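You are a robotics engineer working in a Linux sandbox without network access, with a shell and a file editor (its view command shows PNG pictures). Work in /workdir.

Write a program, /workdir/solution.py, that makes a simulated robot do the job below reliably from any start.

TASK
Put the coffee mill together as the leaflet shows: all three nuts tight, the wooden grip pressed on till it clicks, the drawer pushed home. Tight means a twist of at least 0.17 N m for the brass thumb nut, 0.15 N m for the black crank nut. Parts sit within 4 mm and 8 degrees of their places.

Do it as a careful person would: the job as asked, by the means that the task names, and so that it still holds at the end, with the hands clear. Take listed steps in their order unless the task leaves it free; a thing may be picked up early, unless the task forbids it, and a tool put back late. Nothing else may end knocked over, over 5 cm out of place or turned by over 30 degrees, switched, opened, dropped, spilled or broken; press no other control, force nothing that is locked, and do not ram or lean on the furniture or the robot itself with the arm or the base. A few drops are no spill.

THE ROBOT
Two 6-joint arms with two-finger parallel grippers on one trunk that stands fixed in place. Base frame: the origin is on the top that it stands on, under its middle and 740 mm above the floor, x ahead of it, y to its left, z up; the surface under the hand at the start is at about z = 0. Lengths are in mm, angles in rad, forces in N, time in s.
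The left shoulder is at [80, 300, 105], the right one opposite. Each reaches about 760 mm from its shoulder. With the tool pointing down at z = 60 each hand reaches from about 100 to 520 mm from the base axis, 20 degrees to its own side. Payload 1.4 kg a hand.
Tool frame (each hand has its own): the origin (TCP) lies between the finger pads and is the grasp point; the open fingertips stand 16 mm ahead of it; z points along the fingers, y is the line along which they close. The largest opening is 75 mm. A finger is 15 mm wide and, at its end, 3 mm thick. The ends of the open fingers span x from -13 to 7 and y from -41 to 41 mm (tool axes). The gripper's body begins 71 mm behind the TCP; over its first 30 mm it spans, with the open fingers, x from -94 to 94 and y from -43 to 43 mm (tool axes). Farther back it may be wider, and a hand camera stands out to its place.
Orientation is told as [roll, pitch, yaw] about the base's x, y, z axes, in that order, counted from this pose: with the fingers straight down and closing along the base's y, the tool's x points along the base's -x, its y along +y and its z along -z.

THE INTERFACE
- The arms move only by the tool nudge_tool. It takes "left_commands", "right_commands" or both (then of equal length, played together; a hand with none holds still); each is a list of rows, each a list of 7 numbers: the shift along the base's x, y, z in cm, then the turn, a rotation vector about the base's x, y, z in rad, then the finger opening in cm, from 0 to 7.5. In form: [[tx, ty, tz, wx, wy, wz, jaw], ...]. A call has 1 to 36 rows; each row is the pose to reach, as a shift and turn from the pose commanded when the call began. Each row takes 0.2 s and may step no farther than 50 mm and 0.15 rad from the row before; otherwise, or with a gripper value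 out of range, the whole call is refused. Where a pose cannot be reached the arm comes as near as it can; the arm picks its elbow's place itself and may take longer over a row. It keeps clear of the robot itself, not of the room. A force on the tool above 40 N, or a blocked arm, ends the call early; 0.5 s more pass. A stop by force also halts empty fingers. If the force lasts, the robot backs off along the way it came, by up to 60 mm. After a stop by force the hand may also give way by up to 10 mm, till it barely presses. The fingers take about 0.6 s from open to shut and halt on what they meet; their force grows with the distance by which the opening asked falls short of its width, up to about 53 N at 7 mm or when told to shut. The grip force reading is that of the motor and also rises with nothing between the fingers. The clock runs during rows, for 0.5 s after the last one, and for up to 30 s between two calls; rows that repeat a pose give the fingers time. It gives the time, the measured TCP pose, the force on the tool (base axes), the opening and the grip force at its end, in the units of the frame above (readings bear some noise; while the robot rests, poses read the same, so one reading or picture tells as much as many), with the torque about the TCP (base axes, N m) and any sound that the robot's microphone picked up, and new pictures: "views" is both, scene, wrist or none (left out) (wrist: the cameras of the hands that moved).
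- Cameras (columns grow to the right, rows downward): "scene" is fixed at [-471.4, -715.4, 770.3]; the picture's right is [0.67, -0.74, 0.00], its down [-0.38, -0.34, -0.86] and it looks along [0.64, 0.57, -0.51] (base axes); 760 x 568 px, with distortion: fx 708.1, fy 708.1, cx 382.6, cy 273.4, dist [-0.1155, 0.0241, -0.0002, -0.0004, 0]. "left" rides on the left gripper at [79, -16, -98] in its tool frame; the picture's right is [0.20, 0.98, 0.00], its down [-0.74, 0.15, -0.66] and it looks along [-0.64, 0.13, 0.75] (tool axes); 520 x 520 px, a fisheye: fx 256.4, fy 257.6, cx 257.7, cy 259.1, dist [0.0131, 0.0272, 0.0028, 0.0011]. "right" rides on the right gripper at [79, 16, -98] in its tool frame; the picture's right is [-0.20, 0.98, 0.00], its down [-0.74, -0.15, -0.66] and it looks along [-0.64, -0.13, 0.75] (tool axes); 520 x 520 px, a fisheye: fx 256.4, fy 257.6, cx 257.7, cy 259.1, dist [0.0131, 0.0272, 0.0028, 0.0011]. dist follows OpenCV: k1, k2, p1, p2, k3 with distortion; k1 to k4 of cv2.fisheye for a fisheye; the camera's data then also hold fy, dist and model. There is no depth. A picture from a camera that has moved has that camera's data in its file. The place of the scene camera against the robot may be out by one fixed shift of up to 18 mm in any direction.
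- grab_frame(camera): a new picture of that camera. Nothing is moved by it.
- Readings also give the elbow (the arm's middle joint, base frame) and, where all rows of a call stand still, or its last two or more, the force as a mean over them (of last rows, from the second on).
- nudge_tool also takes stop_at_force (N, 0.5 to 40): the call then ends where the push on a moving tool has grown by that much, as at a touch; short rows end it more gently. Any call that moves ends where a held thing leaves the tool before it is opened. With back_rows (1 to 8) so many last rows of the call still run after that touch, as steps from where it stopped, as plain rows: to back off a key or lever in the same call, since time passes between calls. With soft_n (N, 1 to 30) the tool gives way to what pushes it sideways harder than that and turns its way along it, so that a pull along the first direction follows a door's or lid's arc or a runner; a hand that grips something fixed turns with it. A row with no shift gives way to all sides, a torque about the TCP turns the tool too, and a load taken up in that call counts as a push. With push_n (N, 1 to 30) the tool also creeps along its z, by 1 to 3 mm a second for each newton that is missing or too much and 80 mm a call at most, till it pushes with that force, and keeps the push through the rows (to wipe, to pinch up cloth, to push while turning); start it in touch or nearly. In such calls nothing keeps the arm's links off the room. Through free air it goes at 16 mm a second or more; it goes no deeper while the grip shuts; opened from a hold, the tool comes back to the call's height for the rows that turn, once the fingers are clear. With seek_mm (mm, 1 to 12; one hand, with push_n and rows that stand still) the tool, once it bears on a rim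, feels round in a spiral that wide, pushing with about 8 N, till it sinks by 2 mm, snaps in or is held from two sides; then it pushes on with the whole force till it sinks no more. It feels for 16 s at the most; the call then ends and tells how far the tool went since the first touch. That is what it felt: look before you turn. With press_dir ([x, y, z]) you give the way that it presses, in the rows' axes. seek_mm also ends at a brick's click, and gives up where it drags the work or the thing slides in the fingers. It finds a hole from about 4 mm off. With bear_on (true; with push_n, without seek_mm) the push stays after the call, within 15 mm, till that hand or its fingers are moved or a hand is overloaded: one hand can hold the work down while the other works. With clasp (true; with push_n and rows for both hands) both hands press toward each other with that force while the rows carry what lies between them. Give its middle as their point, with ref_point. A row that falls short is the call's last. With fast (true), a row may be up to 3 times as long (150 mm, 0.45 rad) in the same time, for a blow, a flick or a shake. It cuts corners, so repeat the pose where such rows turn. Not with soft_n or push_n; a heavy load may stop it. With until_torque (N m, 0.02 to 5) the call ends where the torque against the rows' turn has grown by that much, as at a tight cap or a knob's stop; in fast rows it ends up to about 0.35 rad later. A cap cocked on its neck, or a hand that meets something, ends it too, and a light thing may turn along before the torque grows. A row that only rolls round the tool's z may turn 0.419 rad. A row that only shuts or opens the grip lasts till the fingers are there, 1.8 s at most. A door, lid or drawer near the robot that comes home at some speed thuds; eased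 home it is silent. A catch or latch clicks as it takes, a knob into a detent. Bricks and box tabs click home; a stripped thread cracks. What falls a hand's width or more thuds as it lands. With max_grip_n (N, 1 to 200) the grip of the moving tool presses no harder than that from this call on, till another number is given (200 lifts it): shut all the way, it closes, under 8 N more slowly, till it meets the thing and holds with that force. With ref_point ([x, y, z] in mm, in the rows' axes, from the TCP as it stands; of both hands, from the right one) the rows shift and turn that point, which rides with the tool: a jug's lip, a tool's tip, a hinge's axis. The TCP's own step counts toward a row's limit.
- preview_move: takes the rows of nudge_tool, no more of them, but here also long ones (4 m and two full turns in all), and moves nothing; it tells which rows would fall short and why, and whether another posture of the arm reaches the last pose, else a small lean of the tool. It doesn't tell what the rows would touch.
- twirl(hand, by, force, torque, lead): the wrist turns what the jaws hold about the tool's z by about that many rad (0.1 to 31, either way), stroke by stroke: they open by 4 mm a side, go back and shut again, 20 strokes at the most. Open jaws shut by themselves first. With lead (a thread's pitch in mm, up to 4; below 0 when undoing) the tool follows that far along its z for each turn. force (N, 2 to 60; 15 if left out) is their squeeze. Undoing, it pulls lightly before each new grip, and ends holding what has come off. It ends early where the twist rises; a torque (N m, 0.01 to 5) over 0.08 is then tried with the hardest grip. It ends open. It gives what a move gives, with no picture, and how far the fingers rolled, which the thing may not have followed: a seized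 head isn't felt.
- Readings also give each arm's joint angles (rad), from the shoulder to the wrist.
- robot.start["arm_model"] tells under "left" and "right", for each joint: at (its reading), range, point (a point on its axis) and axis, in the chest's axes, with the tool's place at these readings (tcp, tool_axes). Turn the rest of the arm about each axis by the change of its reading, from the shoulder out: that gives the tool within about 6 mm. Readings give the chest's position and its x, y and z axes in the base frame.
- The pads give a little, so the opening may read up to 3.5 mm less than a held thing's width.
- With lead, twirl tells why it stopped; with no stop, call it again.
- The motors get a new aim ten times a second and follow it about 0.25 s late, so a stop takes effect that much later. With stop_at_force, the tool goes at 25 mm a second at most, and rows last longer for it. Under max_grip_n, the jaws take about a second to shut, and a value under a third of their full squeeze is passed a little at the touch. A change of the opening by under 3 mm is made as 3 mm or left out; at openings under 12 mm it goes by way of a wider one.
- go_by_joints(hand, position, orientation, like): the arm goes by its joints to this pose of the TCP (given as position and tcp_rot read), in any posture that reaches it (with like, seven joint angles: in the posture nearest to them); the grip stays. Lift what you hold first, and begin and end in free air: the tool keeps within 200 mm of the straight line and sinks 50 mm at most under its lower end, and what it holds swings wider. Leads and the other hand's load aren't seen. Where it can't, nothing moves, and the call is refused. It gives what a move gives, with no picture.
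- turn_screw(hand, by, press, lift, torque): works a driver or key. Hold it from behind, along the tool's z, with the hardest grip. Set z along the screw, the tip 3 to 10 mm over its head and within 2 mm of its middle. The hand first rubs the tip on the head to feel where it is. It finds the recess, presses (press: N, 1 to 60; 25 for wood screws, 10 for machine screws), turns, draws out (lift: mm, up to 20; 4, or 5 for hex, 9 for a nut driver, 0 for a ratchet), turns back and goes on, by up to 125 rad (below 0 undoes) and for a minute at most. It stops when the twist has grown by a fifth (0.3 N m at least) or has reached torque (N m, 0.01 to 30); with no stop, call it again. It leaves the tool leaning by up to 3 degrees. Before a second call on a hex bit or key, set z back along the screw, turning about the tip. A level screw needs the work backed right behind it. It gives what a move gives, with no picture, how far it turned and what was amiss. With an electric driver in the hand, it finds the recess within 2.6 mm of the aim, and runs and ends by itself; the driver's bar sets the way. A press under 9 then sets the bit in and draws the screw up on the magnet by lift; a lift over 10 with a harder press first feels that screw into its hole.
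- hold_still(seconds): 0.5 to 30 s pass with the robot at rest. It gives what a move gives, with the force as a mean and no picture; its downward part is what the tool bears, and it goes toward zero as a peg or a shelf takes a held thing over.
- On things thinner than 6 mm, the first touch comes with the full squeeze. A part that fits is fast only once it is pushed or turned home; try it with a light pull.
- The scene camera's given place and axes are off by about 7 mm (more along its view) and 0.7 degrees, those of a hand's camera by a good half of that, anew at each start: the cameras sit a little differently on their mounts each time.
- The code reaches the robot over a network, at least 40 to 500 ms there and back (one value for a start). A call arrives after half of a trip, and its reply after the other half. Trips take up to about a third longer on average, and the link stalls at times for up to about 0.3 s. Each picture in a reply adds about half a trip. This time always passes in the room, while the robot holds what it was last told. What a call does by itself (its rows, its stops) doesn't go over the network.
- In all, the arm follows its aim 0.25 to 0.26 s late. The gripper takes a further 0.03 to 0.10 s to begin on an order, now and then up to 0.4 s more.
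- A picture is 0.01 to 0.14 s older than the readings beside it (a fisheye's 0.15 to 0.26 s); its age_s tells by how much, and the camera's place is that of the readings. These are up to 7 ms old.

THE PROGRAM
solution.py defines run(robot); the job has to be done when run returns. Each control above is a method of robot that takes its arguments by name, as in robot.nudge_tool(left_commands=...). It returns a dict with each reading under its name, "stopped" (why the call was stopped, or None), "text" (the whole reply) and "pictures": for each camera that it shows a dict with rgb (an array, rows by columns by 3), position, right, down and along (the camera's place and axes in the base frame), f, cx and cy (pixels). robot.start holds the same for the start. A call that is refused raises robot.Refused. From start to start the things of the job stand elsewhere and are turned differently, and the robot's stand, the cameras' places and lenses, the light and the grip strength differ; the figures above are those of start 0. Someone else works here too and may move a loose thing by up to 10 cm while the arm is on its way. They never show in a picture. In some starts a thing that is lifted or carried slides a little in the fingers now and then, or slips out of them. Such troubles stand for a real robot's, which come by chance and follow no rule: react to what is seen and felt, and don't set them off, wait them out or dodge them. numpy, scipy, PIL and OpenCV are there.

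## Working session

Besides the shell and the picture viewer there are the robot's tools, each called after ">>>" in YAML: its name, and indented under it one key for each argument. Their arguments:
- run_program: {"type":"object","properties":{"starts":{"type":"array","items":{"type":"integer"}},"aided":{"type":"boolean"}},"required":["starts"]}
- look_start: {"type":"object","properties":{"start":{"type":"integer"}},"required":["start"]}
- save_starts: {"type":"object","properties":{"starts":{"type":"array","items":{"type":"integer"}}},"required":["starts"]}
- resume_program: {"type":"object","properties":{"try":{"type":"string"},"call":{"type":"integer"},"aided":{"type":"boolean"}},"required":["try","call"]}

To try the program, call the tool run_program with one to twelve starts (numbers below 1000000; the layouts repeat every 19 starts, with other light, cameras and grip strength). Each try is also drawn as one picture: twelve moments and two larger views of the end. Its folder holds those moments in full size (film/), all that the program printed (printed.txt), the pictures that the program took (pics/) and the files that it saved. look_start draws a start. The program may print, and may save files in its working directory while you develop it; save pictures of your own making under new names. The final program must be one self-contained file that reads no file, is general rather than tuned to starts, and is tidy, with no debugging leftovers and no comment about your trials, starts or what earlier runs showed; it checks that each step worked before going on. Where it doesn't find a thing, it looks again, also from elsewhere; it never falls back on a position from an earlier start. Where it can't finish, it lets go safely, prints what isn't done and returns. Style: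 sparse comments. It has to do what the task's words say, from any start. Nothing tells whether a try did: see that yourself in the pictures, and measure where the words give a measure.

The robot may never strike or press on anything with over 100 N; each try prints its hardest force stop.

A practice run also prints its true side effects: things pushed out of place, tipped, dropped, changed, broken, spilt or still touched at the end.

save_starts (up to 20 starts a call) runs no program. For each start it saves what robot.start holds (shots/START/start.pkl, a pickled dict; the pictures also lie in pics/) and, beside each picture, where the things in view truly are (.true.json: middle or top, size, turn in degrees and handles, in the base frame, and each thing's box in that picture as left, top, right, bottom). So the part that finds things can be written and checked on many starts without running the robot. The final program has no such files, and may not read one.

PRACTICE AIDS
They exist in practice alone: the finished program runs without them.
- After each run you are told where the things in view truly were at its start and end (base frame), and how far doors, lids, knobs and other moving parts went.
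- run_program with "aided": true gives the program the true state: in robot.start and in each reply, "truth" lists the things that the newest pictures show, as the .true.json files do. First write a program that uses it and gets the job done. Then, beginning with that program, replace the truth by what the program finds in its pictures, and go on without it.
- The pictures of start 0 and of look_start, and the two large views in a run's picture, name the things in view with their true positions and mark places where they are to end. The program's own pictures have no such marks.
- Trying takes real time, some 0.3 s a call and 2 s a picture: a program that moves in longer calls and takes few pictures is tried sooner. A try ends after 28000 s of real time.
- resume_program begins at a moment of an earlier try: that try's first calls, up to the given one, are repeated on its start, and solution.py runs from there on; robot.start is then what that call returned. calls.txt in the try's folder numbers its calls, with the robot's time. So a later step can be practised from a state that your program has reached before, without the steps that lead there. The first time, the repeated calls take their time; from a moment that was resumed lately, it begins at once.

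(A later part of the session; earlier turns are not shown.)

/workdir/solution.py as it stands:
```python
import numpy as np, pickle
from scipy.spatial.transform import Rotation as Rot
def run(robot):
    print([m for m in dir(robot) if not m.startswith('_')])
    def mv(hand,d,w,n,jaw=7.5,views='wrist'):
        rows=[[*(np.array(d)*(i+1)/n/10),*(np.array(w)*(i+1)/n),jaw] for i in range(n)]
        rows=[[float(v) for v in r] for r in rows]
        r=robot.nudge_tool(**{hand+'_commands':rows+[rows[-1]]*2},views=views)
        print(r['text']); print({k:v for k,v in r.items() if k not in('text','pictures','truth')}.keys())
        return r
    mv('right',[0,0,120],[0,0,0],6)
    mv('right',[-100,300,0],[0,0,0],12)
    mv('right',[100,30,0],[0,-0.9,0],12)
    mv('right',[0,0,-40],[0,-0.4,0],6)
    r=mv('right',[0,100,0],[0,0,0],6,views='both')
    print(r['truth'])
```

```bash
cd /workdir; ls runs/002_start0 runs/002_start0/*/; cat runs/002_start0/calls.txt | cut -c1-200; head -30 runs/002_start0/printed.txt | cut -c1-600; grep -n -i stop runs/002_start0/printed.txt | cut -c1-300 | grep -v dict_keys
```

```text
runs/002_start0:
calls.txt
film
film.png
pics
printed.txt
solution.py

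runs/002_start0/film/:
00_0s.png
01_0s.png
02_7s.png
03_7s.png
04_7s.png
05_7s.png
06_11s.png
07_11s.png
08_11s.png
09_11s.png
10_11s.png
11_11s.png

runs/002_start0/pics/:
000_left.json
000_left.png
000_right.json
000_right.png
000_scene.json
000_scene.png
001_right.json
001_right.png
002_right.json
002_right.png
003_right.json
003_right.png
005_right.json
005_right.png
006_right.json
006_right.png
006_scene.json
006_scene.png
1 1.0 s nudge_tool
2 3.8 s nudge_tool
3 7.2 s nudge_tool
4 9.0 s nudge_tool
5 11.2 s nudge_tool
['Refused', 'start']
clock: 1.0
left_position: [399.8, 296.4, 117.2]
left_tcp_rot: [-0.007, -0.009, 0.008]
left_contact_force: [-0.4, -0.5, -0.5]
left_torque: [0.03, 0.04, 0.0]
left_finger_gap: 75.0
left_gripper_force: 0.0
left_joint angles: [0.005, 0.429, 0.0, 1.332, 1.372, 1.564, 0.014]
left_elbow: [189.9, 299.0, 345.0]
right_position: [400.5, -296.0, 155.3]
right_tcp_rot: [0.007, -0.023, -0.005]
right_contact_force: [-4.6, -0.3, -1.7]
right_torque: [-0.01, -0.05, 0.01]
right_finger_gap: 75.0
right_gripper_force: 0.0
right_joint angles: [0.007, 0.442, 0.0, 1.157, 1.52, 1.564, 0.012]
right_elbow: [193.0, -299.1, 344.1]
right hand out of reach, approached as far as the arm can: row 2 (row 2: joint 4 at its end (1 is at the shoulder); short by 15.0 mm and 0.0 rad)
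right joints allow a turn about the tool's z of: [2.094, -2.094]
chest position: [-0.1, -0.1, 105.1]
chest axes: [[1.0, 0.0, 0.0], [0.0, 1.0, 0.0], [0.0, 0.0, 1.0]]
dict_keys(['stopped', 'clock', 'left_position', 'left_tcp_rot', 'left_contact_force', 'left_torque', 'left_finger_gap', 'left_gripper_force', 'left_joint angles', 'left_elbow', 'right_position', 'right_tcp_rot', 'right_contact_force', 'right_torque', 'right_finger_gap', 'right_gripper_force', 'right_joint angles', 'right_elbow', 'right hand out of reach, approached as far as the arm can', "right joints allow a turn about the tool's z of", 'chest position', 'chest axes'])
clock: 3.8
left_position: [399.8, 296.4, 117.2]
left_tcp_rot: [-0.007, -0.009, 0.008]
left_contact_force: [0.6, 0.6, -0.2]
left_torque: [-0.01, -0.03, 0.01]
left_finger_gap: 75.0
left_gripper_force: 0.1
89:stops so far: 1, the hardest at 72 N
90:stopped in row 6 (right hand): the force on the tool passed its limit at 72 N (the readings are from after the stop); the commanded pose is now the measured one
114:stops so far: 1, the hardest at 72 N
```

View /workdir/runs/002_start0/film.png

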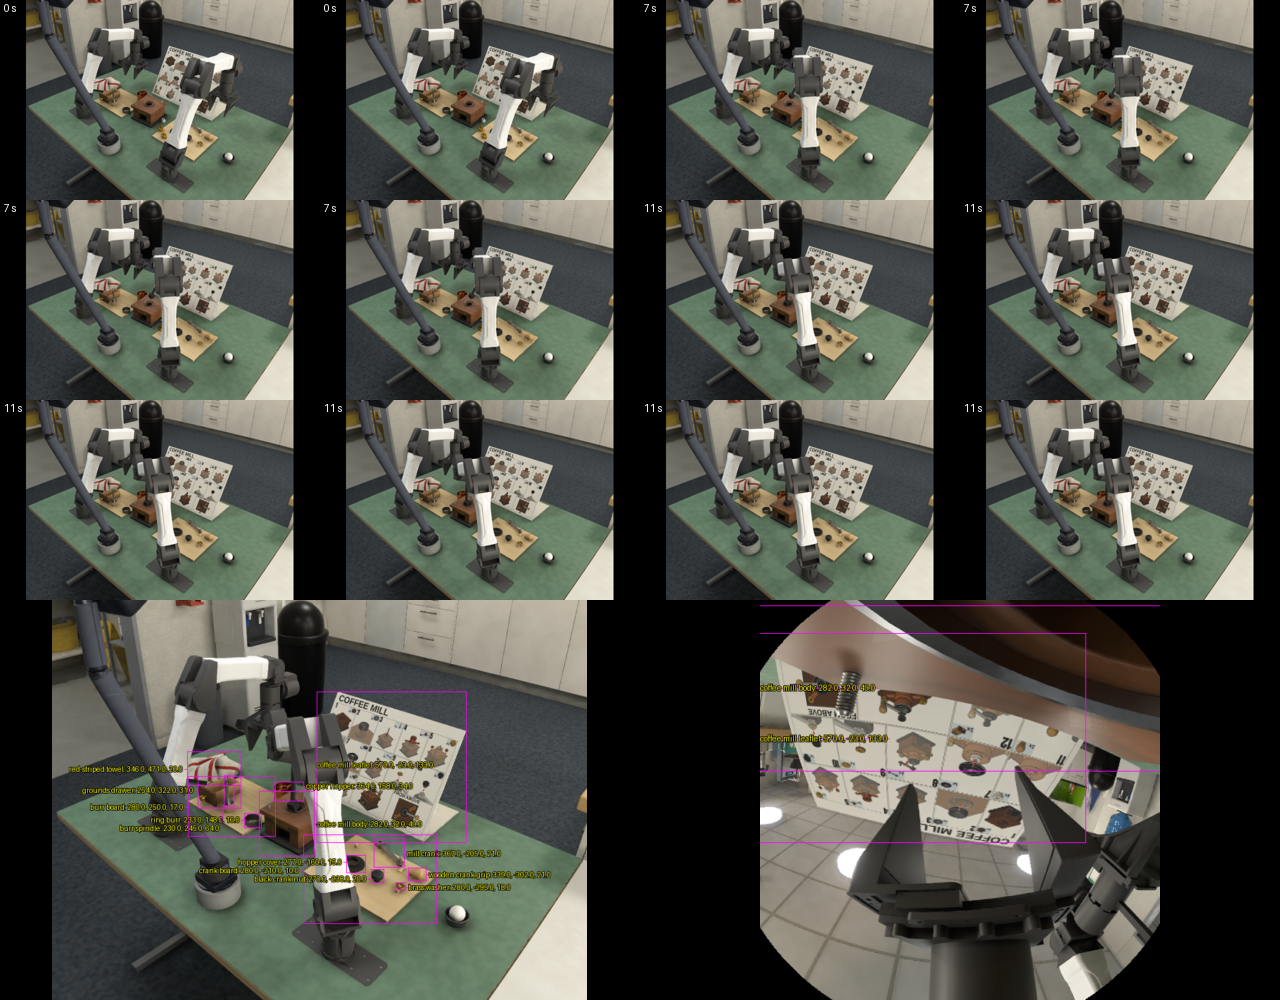

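```bash
cd /workdir; python3 -c "
import cv2,numpy as np
ims=[cv2.resize(cv2.rotate(cv2.imread(f'runs/002_start0/pics/00{i}_right.png'),cv2.ROTATE_180),None,fx=1.5,fy=1.5,interpolation=cv2.INTER_CUBIC) for i in (2,3)]
cv2.imwrite('/tmp/a.png',np.hstack(ims))
"; grep -E "right_(pos|tcp|joint)|reach" runs/002_start0/printed.txt | grep -v dict_keys
```

```text
right_position: [400.5, -296.0, 155.3]
right_tcp_rot: [0.007, -0.023, -0.005]
right_joint angles: [0.007, 0.442, 0.0, 1.157, 1.52, 1.564, 0.012]
right hand out of reach, approached as far as the arm can: row 2 (row 2: joint 4 at its end (1 is at the shoulder); short by 15.0 mm and 0.0 rad)
right_position: [314.6, -45.7, 154.5]
right_tcp_rot: [0.017, -0.016, 0.004]
right_joint angles: [0.703, 0.475, 0.0, 1.115, 1.529, 1.567, 0.7]
right hand out of reach, approached as far as the arm can: row 11 (row 11: joint 4 at its end (1 is at the shoulder); short by 27.0 mm and 0.0 rad)
right_position: [413.1, -18.5, 150.7]
right_tcp_rot: [0.021, -0.899, -0.012]
right_joint angles: [0.841, 0.213, 0.0, 1.669, 0.555, 2.185, 0.613]
right_position: [405.4, -6.0, 138.7]
right_tcp_rot: [-0.059, -1.19, 0.181]
right_joint angles: [0.93, 0.106, 0.0, 2.066, -0.075, 2.309, 0.349]
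right_position: [401.4, 43.5, 130.0]
right_tcp_rot: [-0.675, -0.963, 0.73]
right_joint angles: [1.047, 0.414, 0.0, 1.606, 0.375, 2.491, 0.3]
```

View /tmp/a.png

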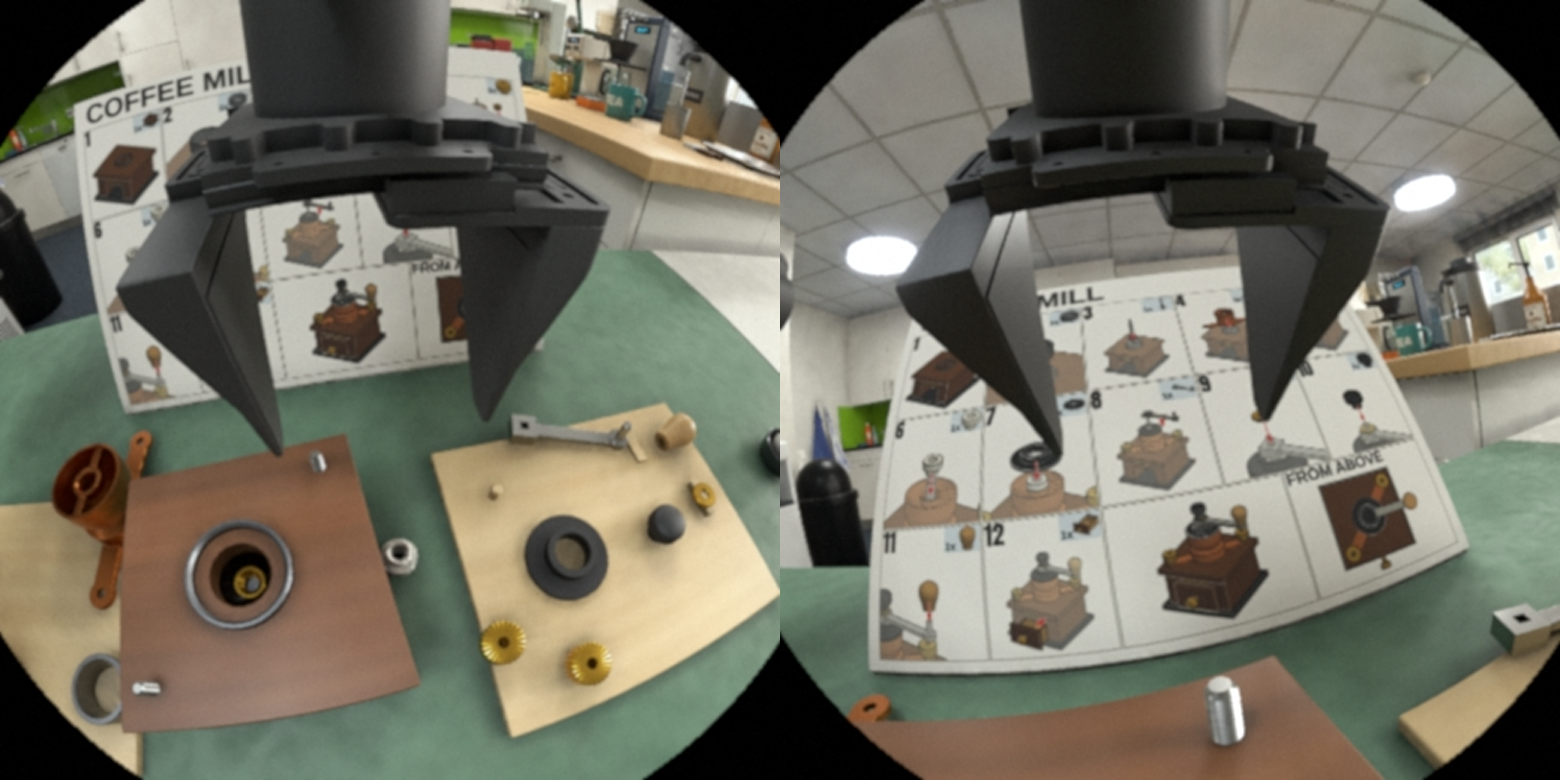

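```bash
mkdir -p /workdir/dev && cd /workdir/dev && cat > k0.py <<'E'
import pickle,numpy as np
from scipy.spatial.transform import Rotation as Rot
for s in (0,5,11):
  d=pickle.load(open(f'../shots/{s}/start.pkl','rb'))
  for h in ('left','right'):
    m=d['arm_model'][h]
    pts=[np.array(p,float) for p in m['point']]; ax=[np.array(a,float) for a in m['axis']]; tcp=np.array(m['tcp']); T=np.array(m['tool_axes']).T
    zero=[0,0,0,0,0,np.pi/2,0]
    for j in range(7):
        if not ax[j].any(): continue
        R=Rot.from_rotvec(ax[j]/np.linalg.norm(ax[j])*(zero[j]-m['at'][j])).as_matrix()
        for k in range(j+1,7):
            pts[k]=pts[j]+R@(pts[k]-pts[j]); ax[k]=R@ax[k]
        tcp=pts[j]+R@(tcp-pts[j]); T=R@T
    print(h,[p.round(1).tolist() for p in pts],tcp.round(1)); 
    if s==0: print([a.round(3).tolist() for a in ax],T.round(4).tolist())
E
python3 k0.py; pip list 2>/dev/null | head -40; which gcc g++ cc clang
```

```text
left [[60.0, 300.0, -40.9], [80.0, 300.0, 0.0], [80.0, 300.0, 0.0], [79.9, 299.9, 264.1], [20.0, 300.0, 509.1], [-19.6, 300.0, 583.0], [20.0, 300.0, 618.4]] [ 64.  300.  749.3]
[[0.0, 0.0, -1.0], [-0.0, 1.0, 0.0], [0.0, 0.0, 0.0], [-0.0, 1.0, -0.0], [-0.0, 1.0, -0.0], [-1.0, -0.0, -0.0], [0.0, -0.0, -1.0]] [[1.0, -0.0001, -0.0001], [0.0001, 1.0, 0.0], [0.0, -0.0, 1.0]]
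right [[60.0, -300.0, -40.9], [80.0, -300.0, 0.0], [80.0, -300.0, 0.0], [80.0, -300.0, 264.1], [20.1, -300.0, 509.1], [-19.5, -300.0, 583.1], [20.0, -300.0, 618.4]] [  64.1 -300.   749.3]
[[0.0, 0.0, 1.0], [0.0, 1.0, 0.0], [0.0, 0.0, 0.0], [0.0, 1.0, 0.0], [0.0, 1.0, -0.0], [1.0, -0.0, -0.0], [0.0, 0.0, 1.0]] [[1.0, 0.0, 0.0], [-0.0001, 1.0, 0.0], [-0.0001, 0.0, 1.0]]
left [[60.0, 300.0, -40.9], [80.0, 300.0, -0.0], [80.0, 300.0, -0.0], [80.0, 300.0, 264.0], [20.0, 299.9, 509.0], [-19.5, 300.0, 583.0], [20.0, 300.0, 618.3]] [ 64.1 300.  749.2]
right [[60.0, -300.0, -40.9], [80.0, -300.0, -0.0], [80.0, -300.0, -0.0], [80.0, -299.9, 264.0], [20.0, -300.0, 509.0], [-19.5, -300.0, 583.0], [19.9, -300.0, 618.3]] [  64.  -300.   749.3]
left [[60.0, 300.0, -40.9], [80.0, 300.0, 0.0], [80.0, 300.0, 0.0], [80.0, 300.0, 264.0], [20.0, 300.0, 509.0], [-19.5, 300.1, 583.0], [19.9, 300.0, 618.3]] [ 64.1 300.  749.2]
right [[60.0, -300.0, -40.9], [80.0, -300.0, 0.0], [80.0, -300.0, 0.0], [80.0, -300.0, 264.1], [20.0, -300.0, 509.1], [-19.5, -300.0, 583.0], [20.0, -300.0, 618.4]] [  64.  -300.   749.3]which: no gcc in (/usr/local/sbin:/usr/local/bin:/usr/sbin:/usr/bin:/sbin:/bin)
which: no g++ in (/usr/local/sbin:/usr/local/bin:/usr/sbin:/usr/bin:/sbin:/bin)
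which: no cc in (/usr/local/sbin:/usr/local/bin:/usr/sbin:/usr/bin:/sbin:/bin)
which: no clang in (/usr/local/sbin:/usr/local/bin:/usr/sbin:/usr/bin:/sbin:/bin)
```

```bash
cd /workdir/dev && cat > kin.py <<'E'
import numpy as np
import cv2
from scipy.spatial.transform import Rotation

UP = np.array([0.0, 0.0, 1.0])
DOWN = np.diag([-1.0, 1.0, -1.0])
WRIST_TO_TCP = np.array([44.0, 0.0, 166.3])
Q_LOW = np.array([-2.5, -1.5, 0.06, -1.53, -1.5, -2.05])
Q_HIGH = np.array([2.5, 2.03, 3.0, 1.53, 1.5, 2.05])


def vec(*a):
    return np.array(a, float)


def unit(v):
    return v / np.linalg.norm(v)


def rot(w):
    return cv2.Rodrigues(np.asarray(w, float))[0]


def rotvec(R):
    return Rotation.from_matrix(R).as_rotvec()


def rx(a):
    c, s = np.cos(a), np.sin(a)
    return np.array([[1, 0, 0], [0, c, -s], [0, s, c]])


def ry(a):
    c, s = np.cos(a), np.sin(a)
    return np.array([[c, 0, s], [0, 1, 0], [-s, 0, c]])


def rz(a):
    c, s = np.cos(a), np.sin(a)
    return np.array([[c, -s, 0], [s, c, 0], [0, 0, 1]])


def wrap(a, period=2 * np.pi):
    return (a + period / 2) % period - period / 2


def pose(R=np.eye(3), p=(0, 0, 0)):
    T = np.eye(4)
    T[:3, :3], T[:3, 3] = R, p
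    return T


def inv(T):
    return pose(T[:3, :3].T, -T[:3, :3].T @ T[:3, 3])


def apply(T, pts):
    return np.asarray(pts, float) @ T[:3, :3].T + T[:3, 3]


def shoulder(side):
    return vec(60, 300 if side == 'left' else -300, 105)


def forward(side, q):
    A = rz(q[0])
    elbow = shoulder(side) + A @ (vec(20, 0, 0) + ry(q[1]) @ vec(0, 0, 264))
    pitch = elbow + A @ ry(q[1] + q[2]) @ vec(-60, 0, 245)
    B = A @ ry(q[1] + q[2] + q[3])
    R = B @ rx(q[4]) @ rz(q[5])
    return pose(R, pitch + 74 * B[:, 2] + R @ WRIST_TO_TCP)


def inverse(side, T):
    R = T[:3, :3]
    w = T[:3, 3] - R @ WRIST_TO_TCP - shoulder(side)
    q1 = np.arctan2(w[1], w[0])
    L = rz(-q1) @ R
    q5 = -np.arcsin(np.clip(L[1, 2], -1, 1))
    s = np.arctan2(L[0, 2], L[2, 2]) % (2 * np.pi)
    q6 = np.arctan2(L[1, 0], L[1, 1])
    r, z = np.hypot(w[0], w[1]) - 20 - 74 * np.sin(s), w[2] - 74 * np.cos(s)
    a, b = 264.0, np.hypot(60, 245)
    c = (r * r + z * z - a * a - b * b) / (2 * a * b)
    if abs(c) > 0.995:
        return None
    bend = np.arccos(c)
    q2 = np.arctan2(r, z) - np.arctan2(b * np.sin(bend), a + b * c)
    q3 = bend + np.arctan2(60, 245)
    return vec(q1, q2, q3, s - q2 - q3, q5, q6)


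def margin(q):
    return -9.0 if q is None else min((q - Q_LOW).min(), (Q_HIGH - q).min())


def hand_frame(yaw, tilt=0.0, roll=0.0):
    return rz(yaw) @ ry(-tilt) @ DOWN @ rz(roll)


def read_pose(r, side):
    return pose(Rotation.from_euler('xyz', r[side + '_tcp_rot']).as_matrix() @ DOWN, r[side + '_position'])


def read_joints(r, side):
    a = r[side + '_joint angles']
    s = -1 if side == 'left' else 1
    return vec(s * a[0], a[1], a[3], a[4], s * (a[5] - np.pi / 2), s * a[6])
E
cat > k1.py <<'E'
from kin import *
import pickle,re
np.set_printoptions(precision=3,suppress=True)
d=pickle.load(open('../shots/0/start.pkl','rb'))
for h in ('left','right'):
    T=read_pose(d,h); q=read_joints(d,h); print((inv(T)@forward(h,q))[:3,3],rotvec((inv(T)@forward(h,q))[:3,:3]),inverse(h,T)-q)
r={'right_position':[401.4, 43.5, 130.0],'right_tcp_rot':[-0.675, -0.963, 0.73],'right_joint angles':[1.047, 0.414, 0.0, 1.606, 0.375, 2.491, 0.3]}
h='right';T=read_pose(r,h); q=read_joints(r,h); print((inv(T)@forward(h,q))[:3,3],rotvec((inv(T)@forward(h,q))[:3,:3]),inverse(h,T)-q)
print('max z of TCP by radius (cols) and tilt (rows), roll 0')
rs=range(150,560,40);print('   ',list(rs))
for tilt in (-20,-10,-5,0,3,5,10,15,20,30,45,60,90):
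    row=[]
    for r in rs:
        zs=[z for z in range(0,500,2) if margin(inverse('right',pose(hand_frame(0,np.radians(tilt)),[60+r,-300,z])))>0]
        row.append('%3d-%3d'%(min(zs),max(zs)) if zs else '   -   ')
    print('%3d'%tilt,*row)
E
python3 k1.py
```

```text
[-0.095 -0.045  0.187] [-0.     0.    -0.001] [ 0.    -0.001  0.    -0.     0.     0.001]
[0.022 0.156 0.136] [0. 0. 0.] [-0. -0. -0. -0. -0. -0.]
[ 0.144 -0.665  0.345] [0.004 0.    0.002] [ 0.001 -0.    -0.    -0.001 -0.003 -0.002]
max z of TCP by radius (cols) and tilt (rows), roll 0
    [150, 190, 230, 270, 310, 350, 390, 430, 470, 510, 550]
-20   0-120   0-116   0-106   0- 88   0- 62   0- 24    -       -       -       -       -   
-10   0-142   0-146   0-142   0-132   0-114   0- 90   0- 50    -       -       -       -   
 -5   0-154   0-160   0-160   0-152   0-140   0-118   0- 86   0- 36    -       -       -   
  0   0-168   0-176   0-178   0-174   0-162   0-146   0-118   0- 78   0-  8    -       -   
  3   0-176   0-186   0-188   0-186   0-178   0-162   0-136   0-100   0- 40    -       -   
  5   0-180   0-192   0-196   0-194   0-186   0-172   0-148   0-114   0- 60    -       -   
 10   0-194   0-208   0-214   0-216   0-210   0-198   0-178   0-148   0-102   0- 16    -   
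 15   0-210   0-226   0-234   0-236   0-232   0-222   0-206   0-180   0-140   0- 72    -   
 20   0-226   0-244   0-254   0-258   0-256   0-248   0-232   0-210   0-174   0-116   0- 26
 30   0-264   0-284   0-298   0-304   0-304   0-298   0-286   0-266   0-234   0-190   0-130
 45   4-332   0-354   0-368   0-376   0-376   0-372   0-360   0-342   0-314   0-280   0-238
 60 110-410  46-430  44-442  22-448   0-448   0-440   0-428   0-410   0-388   0-362   0-330
 90    -    244-498 178-498 160-498 148-498 102-498  76-498  64-498  44-498  12-498   0-486
```

```bash
cd /workdir/dev && cat > arm0.py <<'E'
import pickle
LOG=[]
class Arm0:
    def __init__(s,robot,side):
        s.robot,s.side,s.r=robot,side,robot.start
        s.cmd=read_pose(s.r,side); s.jaw=75
    @property
    def T(s): return read_pose(s.r,s.side)
    def rows(s,Ts,jaw=None,hold=2,rel=None,**kw):
        if jaw is not None: s.jaw=jaw
        base=s.T if rel is None else rel
        rows=[[*map(float,(T[:3,3]-base[:3,3])/10),*map(float,rotvec(T[:3,:3]@base[:3,:3].T)),s.jaw/10] for T in Ts]
        rows+=[rows[-1]]*hold
        r=s.robot.nudge_tool(**{s.side+'_commands':rows},**kw)
        s.r=r
        s.cmd=pose(rot(rows[-1][3:6])@s.cmd[:3,:3],s.cmd[:3,3]+np.array(rows[-1][:3])*10)
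        LOG.append(dict(side=s.side,rows=rows,kw=kw,cmd=s.cmd,r=r))
        if r['stopped'] or 'out of reach' in r['text']: print('STOP',r['stopped'],[l for l in r['text'].split('\n') if 'reach' in l])
        return r
    def path(s,T,T0=None):
        T0=s.T if T0 is None else T0
        q0,q1=inverse(s.side,T0),inverse(s.side,T)
        for n in range(1,34):
            Ts=[forward(s.side,q0+(q1-q0)*i/n) for i in range(n+1)]
            if all(np.linalg.norm(a[:3,3]-b[:3,3])<35 and np.linalg.norm(rotvec(a[:3,:3]@b[:3,:3].T))<.13 for a,b in zip(Ts,Ts[1:])): break
        return Ts[1:]
    def go(s,T,**kw):
        return s.rows(s.path(T),**kw)
def balls(side,gap=75):
    b=[]
    for sg in (-1,1):
        for t in np.linspace(0,1,6):
            b.append([-3-41*t,sg*(gap/2+2+10*t),14-85*t,6+16*t])
        b.append([-44,sg*45,-82,25])
    b+=[[-44,0,z,36] for z in (-95,-130,-165,-200)]
    c=16 if side=='right' else -16
    b+=[[79,c,-104,24],[45,c,-120,18],[10,c/2,-125,18]]
    return np.array(b,float)
def clear(side,T,boxes,gap=75):
    b=balls(side,gap); P=apply(T,b[:,:3]); d=(P[:,2]-b[:,3]).min()
    for t in boxes:
        if 'size' not in t: t=dict(centre=[*t['centre'][:2],37],size=[200,200,75],yaw=0,name='')
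        L=(P-t['centre'])@rz(np.radians(t['yaw']))
        if 'leaflet' in t['name']:
            n=unit(vec(0,-265,120)); e=np.maximum((L-vec(0,-96,-133))@n,np.maximum(np.abs(L[:,0])-210,L[:,2]-133))
            d=min(d,(e-b[:,3]).min()); continue
        e=np.linalg.norm(np.maximum(np.abs(L)-np.array(t['size'])/2,0),axis=1)
        d=min(d,(e-b[:,3]).min())
    return d
def save():
    pickle.dump(LOG,open('log.pkl','wb'))
E
cat > ex1.py <<'E'
def run(robot):
    A={h:Arm0(robot,h) for h in ('left','right')}
    things={ (t['name'],tuple(t['centre'])):t for t in robot.start['truth']}
    boxes=list(things.values())+[dict(name='leaflet',centre=[570,-23,133],size=[420,193,265],yaw=-90)]
    def go(h,T,tag='',**kw):
        a=A[h]
        if margin(inverse(h,T))<0: print('unreach',tag); return
        def ok(Ts): return min(clear(h,t,boxes) for t in Ts)>12
        if ok(a.path(T)): seq=[T]
        else:
            def up(T):
                q=inverse(h,T); q[1]=min(q[1],.1); q[2]=1.2; q[3]=1.0; return forward(h,q)
            u0,u1=up(a.T),up(T)
            if not (ok(a.path(u0)) and ok(a.path(u1,u0)) and ok(a.path(T,u1))): print('blocked',tag); return
            seq=[u0,u1,T]
        for t in seq[:-1]: a.go(t,hold=0)
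        r=a.go(T,views=kw.pop('views','wrist'),hold=3,**kw); LOG[-1]['tag']=tag
        return r
    def cam(h,pos,R): 
        return pose(R,np.array(pos)-R@vec(79,16 if h=='right' else -16,-98))
    for y,z,x in ((-150,200,400),(-60,200,400),(30,200,400),(110,210,400),(110,270,440),(0,270,440),(-130,270,440)):
        go('right',cam('right',[x,y,z],hand_frame(0.4,np.radians(62))@rz(0)),'leaf')
    for y,z,x in ((-150,150,380),(-50,160,380),(60,160,380)):
        go('right',cam('right',[x,y,z],hand_frame(0.4,np.radians(55))),'leaf')
    for h in ('right','left'):
        sh=shoulder(h)
        for t in things.values():
            if 'board' in t['name'] or 'towel' in t['name']: continue
            c=np.array(t['centre'])
            if (c[1]>0)!=(h=='left') and 'body' not in t['name']: continue
            az=np.arctan2(*(c-sh)[1::-1])
            for elev,rolls in ((80,(0,)),(45,(0,.6,-.6)),(20,(0,.5,-.5,1,-1))):
                done=0
                for dist in (70,85,100,120,140,170,200):
                    for da in rolls:
                        for off in (30,20,10,0):
                            e=np.radians(elev); yaw=az+da
                            pos=c+(dist+max(t['size'])/3)*(rz(yaw)@vec(-np.cos(e),0,np.sin(e)))
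                            T=cam(h,pos,hand_frame(yaw,np.radians(90-elev+off)))
                            if not done and margin(inverse(h,T))>0.03 and clear(h,T,boxes)>14:
                                done=go(h,T,f"{t['name']} e{elev} d{dist}")
        go(h,pose(hand_frame(0,.5),[400,sh[1],220]),'home',views='both')
    go('right',pose(hand_frame(0,0),[330,-120,150]),'hand')
    go('left',cam('left',[300,130,200],hand_frame(-1.57,1.3)),'hand',views='both')
    go('right',pose(hand_frame(1.5,0),[300,-120,150]),'hand',views='both')
    LOG.append(dict(tag='hand',side='left',r=robot.grab_frame(camera='left')))
    go('right',pose(hand_frame(-1.0,0),[300,-120,150]),'hand',views='both',jaw=20)
    LOG.append(dict(tag='hand',side='left',r=robot.grab_frame(camera='left')))
    save()
E
cat kin.py arm0.py ex1.py > ../solution.py
```

```text
(no output)
```

>>> run_program:
  starts: [0]
  aided: true

```text
start 0: the program crashed; ended at 88 s after 37 calls; force stops 0; side effects: none; picture: runs/003_start0/film.png
truly, at the start (base frame, mm): coffee mill body middle [285.0, 27.0, 49.0], turned -85.0 degrees; ring burr middle [233.0, 148.0, 16.0], turned -113.0 degrees; burr spindle middle [230.0, 245.0, 64.0], turned -90.0 degrees; copper hopper middle [364.0, 158.0, 34.0], turned 176.0 degrees; spindle bush middle [307.0, -51.0, 9.0], turned 151.0 degrees; hopper cover middle [277.0, -160.0, 15.0], turned -90.0 degrees; mill crank middle [367.0, -205.0, 21.0], turned -109.0 degrees; brass washer middle [280.0, -295.0, 18.0], turned -90.0 degrees; grounds drawer middle [254.0, 322.0, 31.0], turned -90.0 degrees; brass thumb nut middle [236.0, -96.0, 18.0], turned -31.0 degrees; brass thumb nut middle [207.0, -142.0, 18.0], turned -16.0 degrees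; black crank nut middle [270.0, -238.0, 20.0], turned 11.0 degrees; wooden crank grip middle [339.0, -302.0, 21.0], turned 52.0 degrees; burr board middle [280.0, 250.0, 17.0], turned -90.0 degrees; crank board middle [280.0, -210.0, 10.0], turned -90.0 degrees; red-striped towel middle [346.0, 471.0, 20.0], its own corners [[441.0, 548.0, 2.0], [374.0, 463.0, 1.0], [283.0, 393.0, 1.0], [299.0, 580.0, 1.0]], 24% lying open
truly, at the end (base frame, mm): coffee mill body middle [285.0, 27.0, 49.0], turned -85.0 degrees; ring burr middle [233.0, 148.0, 16.0], turned -113.0 degrees; burr spindle middle [230.0, 245.0, 64.0], turned -90.0 degrees; copper hopper middle [364.0, 158.0, 34.0], turned 176.0 degrees; hopper cover middle [277.0, -160.0, 15.0], turned -90.0 degrees; mill crank middle [367.0, -205.0, 21.0], turned -109.0 degrees; grounds drawer middle [254.0, 322.0, 31.0], turned -90.0 degrees; brass thumb nut middle [236.0, -96.0, 18.0], turned -31.0 degrees; brass thumb nut middle [207.0, -142.0, 18.0], turned -16.0 degrees; black crank nut middle [270.0, -238.0, 20.0], turned 11.0 degrees; wooden crank grip middle [339.0, -302.0, 21.0], turned 52.0 degrees; crank board middle [280.0, -210.0, 10.0], turned -90.0 degrees; burr board middle [280.0, 250.0, 17.0], turned -90.0 degrees; red-striped towel middle [346.0, 471.0, 20.0], its own corners [[441.0, 548.0, 2.0], [374.0, 463.0, 1.0], [283.0, 393.0, 1.0], [299.0, 580.0, 1.0]], 24% lying open; coffee mill leaflet middle [570.0, -23.0, 133.0], turned -90.0 degrees; table football ball middle [284.0, -437.0, 22.0], turned 106.0 degrees
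unreach leaf
unreach leaf
unreach leaf
blocked leaf
blocked leaf
blocked leaf
STOP None ['right hand out of reach, approached as far as the arm can: row 7 (row 7: joint 4 at its end (1 is at the shoulder); short by 9.0 mm and 0.035 rad)']
Traceback (most recent call last):
  File "solution.py", line 200, in run
    done=go(h,T,f"{t['name']} e{elev} d{dist}")
  File "solution.py", line 175, in go
    for t in seq[:-1]: a.go(t,hold=0)
                       ~~~~^^^^^^^^^^
  File "solution.py", line 136, in go
    return s.rows(s.path(T),**kw)
           ~~~~~~^^^^^^^^^^^^^^^^
  File "solution.py", line 122, in rows
    r=s.robot.nudge_tool(**{s.side+'_commands':rows},**kw)
Refused: row 1 steps farther than a row can; nothing moved
```

```bash
cd /workdir; ls runs runs/*003*; 
```

```text
runs:
002_start0
003_start0

runs/003_start0:
calls.txt
film
film.png
pics
printed.txt
solution.py
```

```bash
cd /workdir; cat > dev/mont.py <<'E'
import sys,cv2,numpy as np
def mont(ims,cols,out='/tmp/a.png',labels=None):
    h=max(i.shape[0] for i in ims); w=max(i.shape[1] for i in ims)
    rows=(len(ims)+cols-1)//cols
    M=np.zeros((rows*h,cols*w,3),np.uint8)
    for k,i in enumerate(ims):
        y,x=k//cols*h,k%cols*w
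        M[y:y+i.shape[0],x:x+i.shape[1]]=i
        if labels: cv2.putText(M,str(labels[k]),(x+3,y+12),0,.42,(0,0,0),3); cv2.putText(M,str(labels[k]),(x+3,y+12),0,.42,(0,255,255),1)
    cv2.imwrite(out,M)
if __name__=='__main__':
    sc=float(sys.argv[1]); cols=int(sys.argv[2]); fs=sys.argv[3:]
    ims=[]
    for f in fs:
        i=cv2.imread(f)
        if i.shape[0]==520: i=cv2.rotate(i,cv2.ROTATE_180)
        ims.append(cv2.resize(i,None,fx=sc,fy=sc,interpolation=cv2.INTER_AREA if sc<1 else cv2.INTER_CUBIC))
    mont(ims,cols,labels=[f.split('/')[-1][:-4] for f in fs])
E
python3 dev/mont.py 0.5 6 $(ls runs/003_start0/pics/*.png | grep -v 000_); ls runs/003_start0/pics | head -8
```

```text
000_left.json
000_left.png
000_right.json
000_right.png
000_scene.json
000_scene.png
003_right.json
003_right.png
```

View /tmp/a.png

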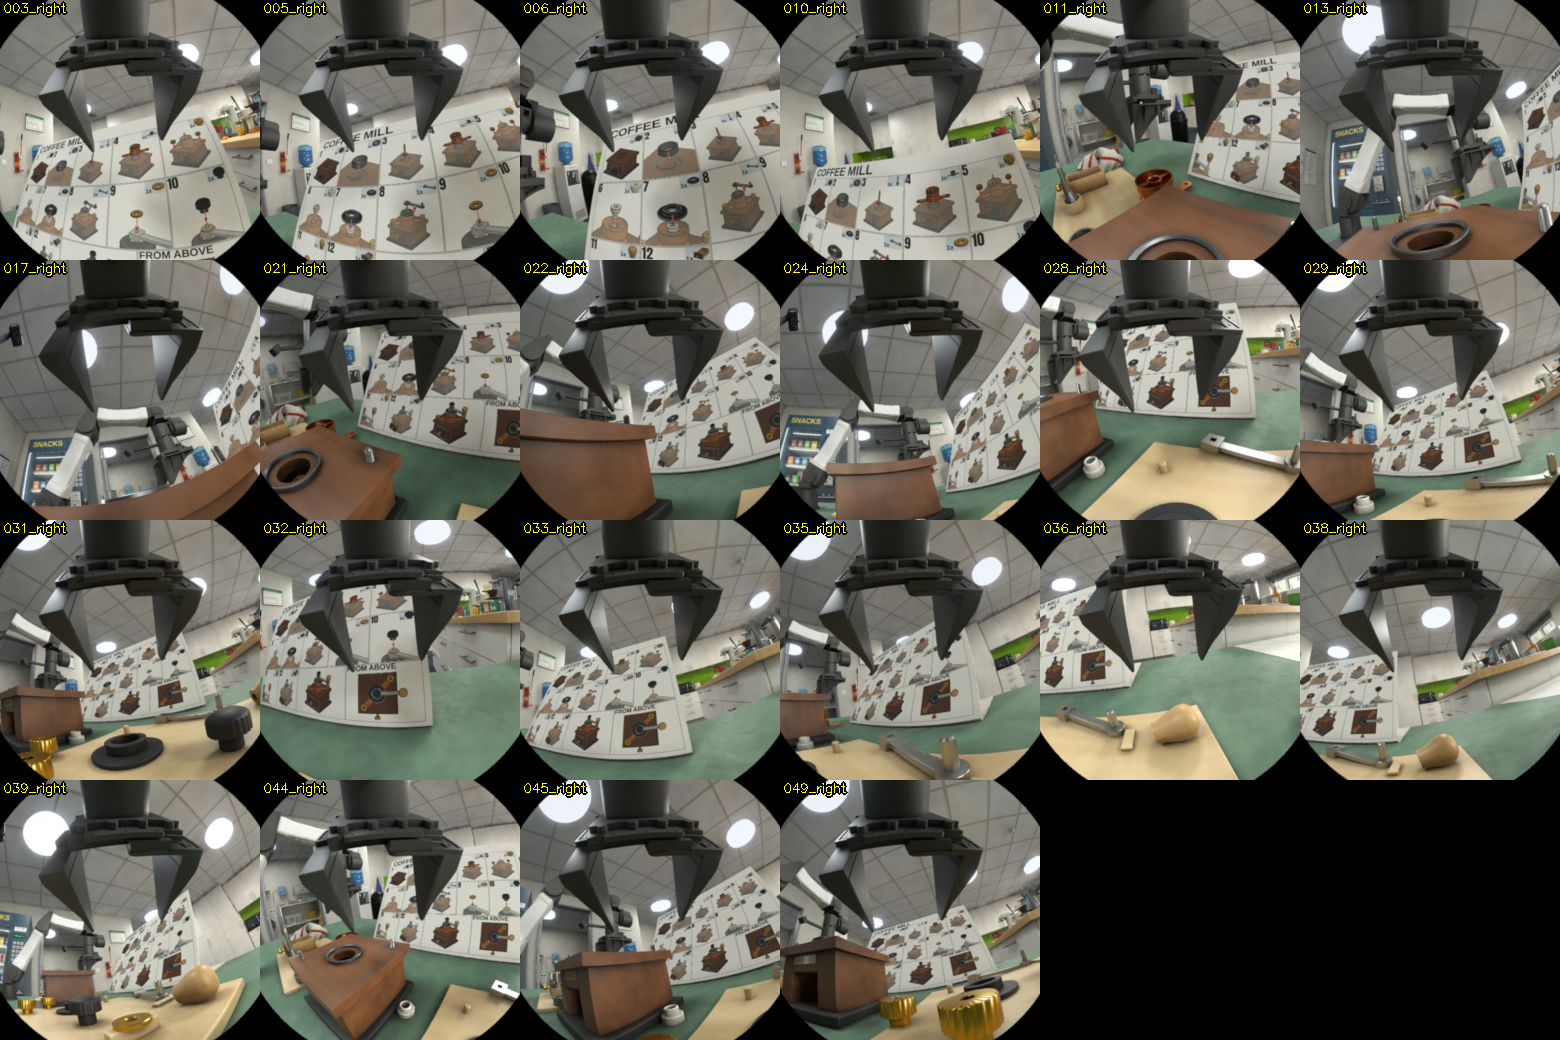

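```bash
cd /workdir/dev; cat > cam.py <<'E'
class Lens:
    def __init__(self, pic):
        self.f = vec(pic['f'], pic.get('fy', pic['f']))
        self.c = vec(pic['cx'], pic['cy'])
        self.k = np.array(pic.get('dist', np.zeros(5)), float)
        self.fisheye = pic.get('model') == 'fisheye'

    def radius(self, t):
        k, t2 = self.k, t * t
        return t * (1 + t2 * (k[0] + t2 * (k[1] + t2 * (k[2] + t2 * k[3]))))

    def project(self, P):
        P = np.asarray(P, float)
        if self.fisheye:
            r = np.maximum(np.hypot(P[..., 0], P[..., 1]), 1e-9)
            xy = P[..., :2] * (self.radius(np.arctan2(r, P[..., 2])) / r)[..., None]
        else:
            xy = P[..., :2] / np.maximum(P[..., 2:], 1e-3)
            r2 = np.minimum((xy * xy).sum(-1, keepdims=True), 1.5)
            xy = xy * (1 + r2 * (self.k[0] + r2 * self.k[1]))
        return xy * self.f + self.c

    def rays(self, uv):
        xy = (np.asarray(uv, float) - self.c) / self.f
        d = np.maximum(np.hypot(xy[..., 0], xy[..., 1]), 1e-9)
        t = d.copy()
        for _ in range(12):
            t = t * d / (self.radius(t) if self.fisheye else t * (1 + t * t * (self.k[0] + t * t * self.k[1])))
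        if not self.fisheye:
            t = np.arctan(t)
        return np.concatenate([xy * (np.sin(t) / d)[..., None], np.cos(t)[..., None]], -1)


def camera_pose(pic):
    R = np.array([pic['right'], pic['down'], pic['along']], float).T
    u, _, vt = np.linalg.svd(R)
    return pose(u @ vt, pic['position'])
E
cat > tools.py <<'E'
import json,pickle,glob,sys,os
D=os.path.dirname(os.path.abspath(__file__))
exec(open(D+'/kin.py').read()); exec(open(D+'/cam.py').read())
from mont import mont
np.set_printoptions(precision=2,suppress=True,linewidth=160)
def load(f):
    p=json.load(open(f[:-4]+'.json')); p['rgb']=cv2.imread(f)[...,::-1].copy(); return p
def look(p,target,half,size=400,C=None):
    C=camera_pose(p) if C is None else C; L=Lens(p)
    z=np.array(target,float)-C[:3,3]; d=np.linalg.norm(z); z/=d
    x=unit(np.cross(z,UP)) if abs(z[2])<.97 else unit(np.cross(z,vec(1,0,0))); y=np.cross(z,x)
    g=(np.arange(size)-(size-1)/2)/(size/2)*half
    P=np.array(target)+g[None,:,None]*x+g[:,None,None]*y
    uv=L.project(apply(inv(C),P)).astype(np.float32)
    return cv2.remap(p['rgb'][...,::-1],uv[...,0],uv[...,1],cv2.INTER_CUBIC)
def pxlook(p,uv,half_px,size=400):
    C=camera_pose(p); r=C[:3,:3]@Lens(p).rays(np.array(uv,float))
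    return look(p,C[:3,3]+r*256,half_px,size)
E
cat > t1.py <<'E'
from tools import *
R='../runs/003_start0/pics/'
def f(n,u,v,h): return pxlook(load(R+n+'_right.png'),(519-2*u,519-2*v),h,390)
ims=[f('006',145,160,55),f('010',99,214,50),f('010',154,206,60),f('010',215,195,60),f('006',96,217,62),f('006',152,215,65),f('006',224,205,65),f('003',140,217,62),f('003',207,212,62),f('028',130,128,55),f('032',117,165,60),f('033',75,208,60)]
mont(ims,4)
E
python3 t1.py
```

```text
(no output)
```

View /tmp/a.png

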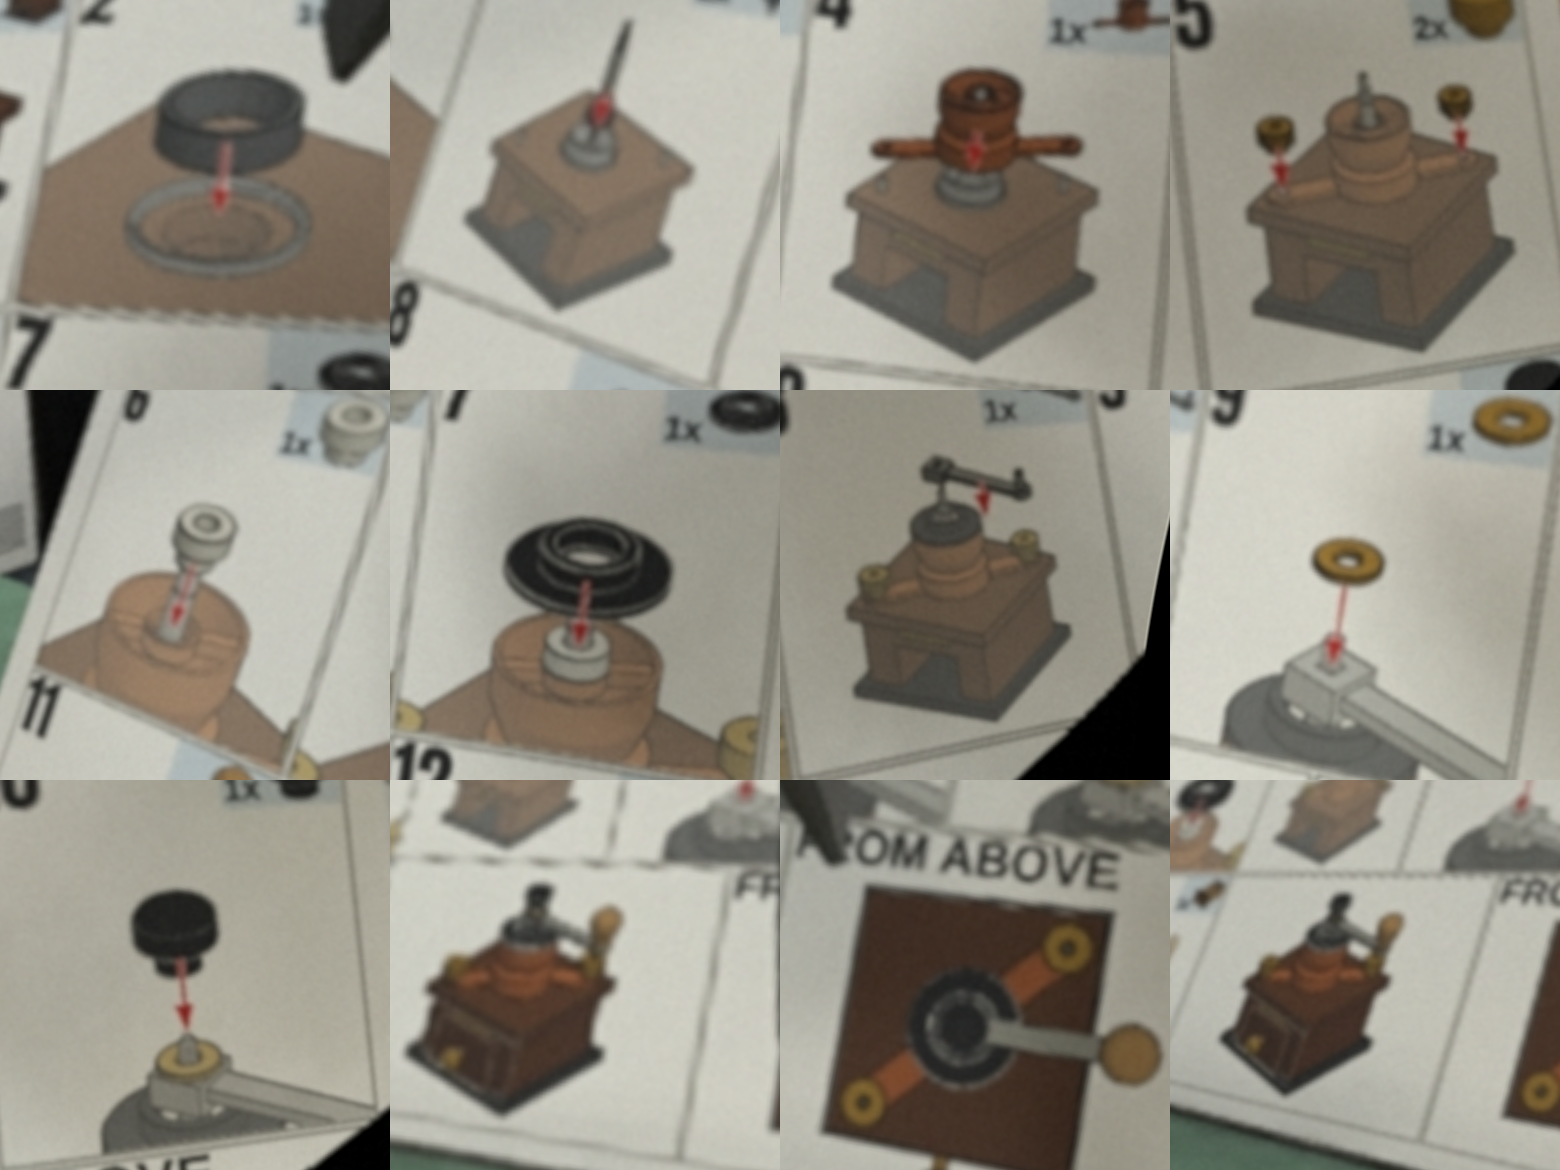

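```bash
cd /workdir/dev && python3 - <<'E'
s=open('arm0.py').read()
s=s.replace("s.cmd=read_pose(s.r,side); s.jaw=75","""s.jaw=75
        s.cmd=pose(hand_frame(0,.3),[400,shoulder(side)[1],170])
        s.r=robot.go_by_joints(hand=side,position=s.cmd[:3,3].tolist(),orientation=Rotation.from_matrix(s.cmd[:3,:3]@DOWN).as_euler('xyz').tolist())
        LOG.append(dict(side=side,cmd=s.cmd,r=s.r))""")
s=s.replace("base=s.T if rel is None else rel","base=s.cmd")
s=s.replace("T0=s.T if T0 is None else T0","T0=s.cmd if T0 is None else T0")
s=s.replace("range(1,34)","range(1,100)")
s=s.replace("        return s.rows(s.path(T),**kw)","""        P=s.path(T)
        while len(P)>30: s.rows(P[:30],hold=0); P=P[30:]
        return s.rows(P,**kw)""")
open('arm0.py','w').write(s)
s=open('ex1.py').read()
a=s.index("    for y,z,x in ((-150,200"); b=s.index("    for h in ('right','left'):\n        sh")
s=s[:a]+s[b:]
s=s.replace("for off in (30,20,10,0)","for off in (-22,-12,0)").replace("up(a.T)","up(a.cmd)").replace("(80,(0,))","(68,(0,))")
s=s.replace("dist in (70,","dist in (55,70,")
open('ex1.py','w').write(s)
E
cat kin.py arm0.py ex1.py > ../solution.py
```

```text
(no output)
```

>>> run_program:
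  starts: [0]
  aided: true

```text
start 0: the program ran to its end; ended at 193 s after 76 calls; force stops 0; side effects: none; picture: runs/004_start0/film.png
truly, at the start (base frame, mm): coffee mill body middle [285.0, 27.0, 49.0], turned -85.0 degrees; ring burr middle [233.0, 148.0, 16.0], turned -113.0 degrees; burr spindle middle [230.0, 245.0, 64.0], turned -90.0 degrees; copper hopper middle [364.0, 158.0, 34.0], turned 176.0 degrees; spindle bush middle [307.0, -51.0, 9.0], turned 151.0 degrees; hopper cover middle [277.0, -160.0, 15.0], turned -90.0 degrees; mill crank middle [367.0, -205.0, 21.0], turned -109.0 degrees; brass washer middle [280.0, -295.0, 18.0], turned -90.0 degrees; grounds drawer middle [254.0, 322.0, 31.0], turned -90.0 degrees; brass thumb nut middle [236.0, -96.0, 18.0], turned -31.0 degrees; brass thumb nut middle [207.0, -142.0, 18.0], turned -16.0 degrees; black crank nut middle [270.0, -238.0, 20.0], turned 11.0 degrees; wooden crank grip middle [339.0, -302.0, 21.0], turned 52.0 degrees; burr board middle [280.0, 250.0, 17.0], turned -90.0 degrees; crank board middle [280.0, -210.0, 10.0], turned -90.0 degrees; red-striped towel middle [346.0, 471.0, 20.0], its own corners [[441.0, 548.0, 2.0], [374.0, 463.0, 1.0], [283.0, 393.0, 1.0], [299.0, 580.0, 1.0]], 24% lying open
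truly, at the end (base frame, mm): coffee mill body middle [285.0, 27.0, 49.0], turned -85.0 degrees; ring burr middle [233.0, 148.0, 16.0], turned -113.0 degrees; burr spindle middle [230.0, 244.0, 64.0], turned -86.0 degrees; copper hopper middle [363.0, 158.0, 34.0], turned 175.0 degrees; spindle bush middle [307.0, -51.0, 9.0], turned 151.0 degrees; hopper cover middle [277.0, -160.0, 15.0], turned -90.0 degrees; mill crank middle [367.0, -205.0, 21.0], turned -109.0 degrees; brass washer middle [280.0, -295.0, 18.0], turned -90.0 degrees; grounds drawer middle [254.0, 322.0, 31.0], turned -90.0 degrees; brass thumb nut middle [236.0, -96.0, 18.0], turned -31.0 degrees; brass thumb nut middle [207.0, -142.0, 18.0], turned -16.0 degrees; black crank nut middle [270.0, -238.0, 20.0], turned 11.0 degrees; wooden crank grip middle [339.0, -302.0, 21.0], turned 52.0 degrees; crank board middle [280.0, -210.0, 10.0], turned -90.0 degrees; coffee mill leaflet middle [570.0, -23.0, 133.0], turned -90.0 degrees; burr board middle [280.0, 250.0, 17.0], turned -90.0 degrees
blocked brass thumb nut e20 d85
blocked brass thumb nut e20 d100
blocked brass thumb nut e68 d140
STOP None ["left hand out of reach, approached as far as the arm can: row 4 (row 4: the arm would meet the robot's body; short by 7.0 mm and 0.157 rad)"]
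blocked grounds drawer e20 d55
STOP None ["left hand out of reach, approached as far as the arm can: row 5 (row 5: the arm would meet the robot's body; short by 3.0 mm and 0.052 rad)"]
STOP None ['left hand out of reach, approached as far as the arm can: row 7 (row 7: joint 4 at its end (1 is at the shoulder); short by 11.0 mm and 0.035 rad)']
STOP None ['right hand out of reach, approached as far as the arm can: row 10 (row 10: the arm would meet the other arm; short by 2.0 mm and 0.122 rad)']
```

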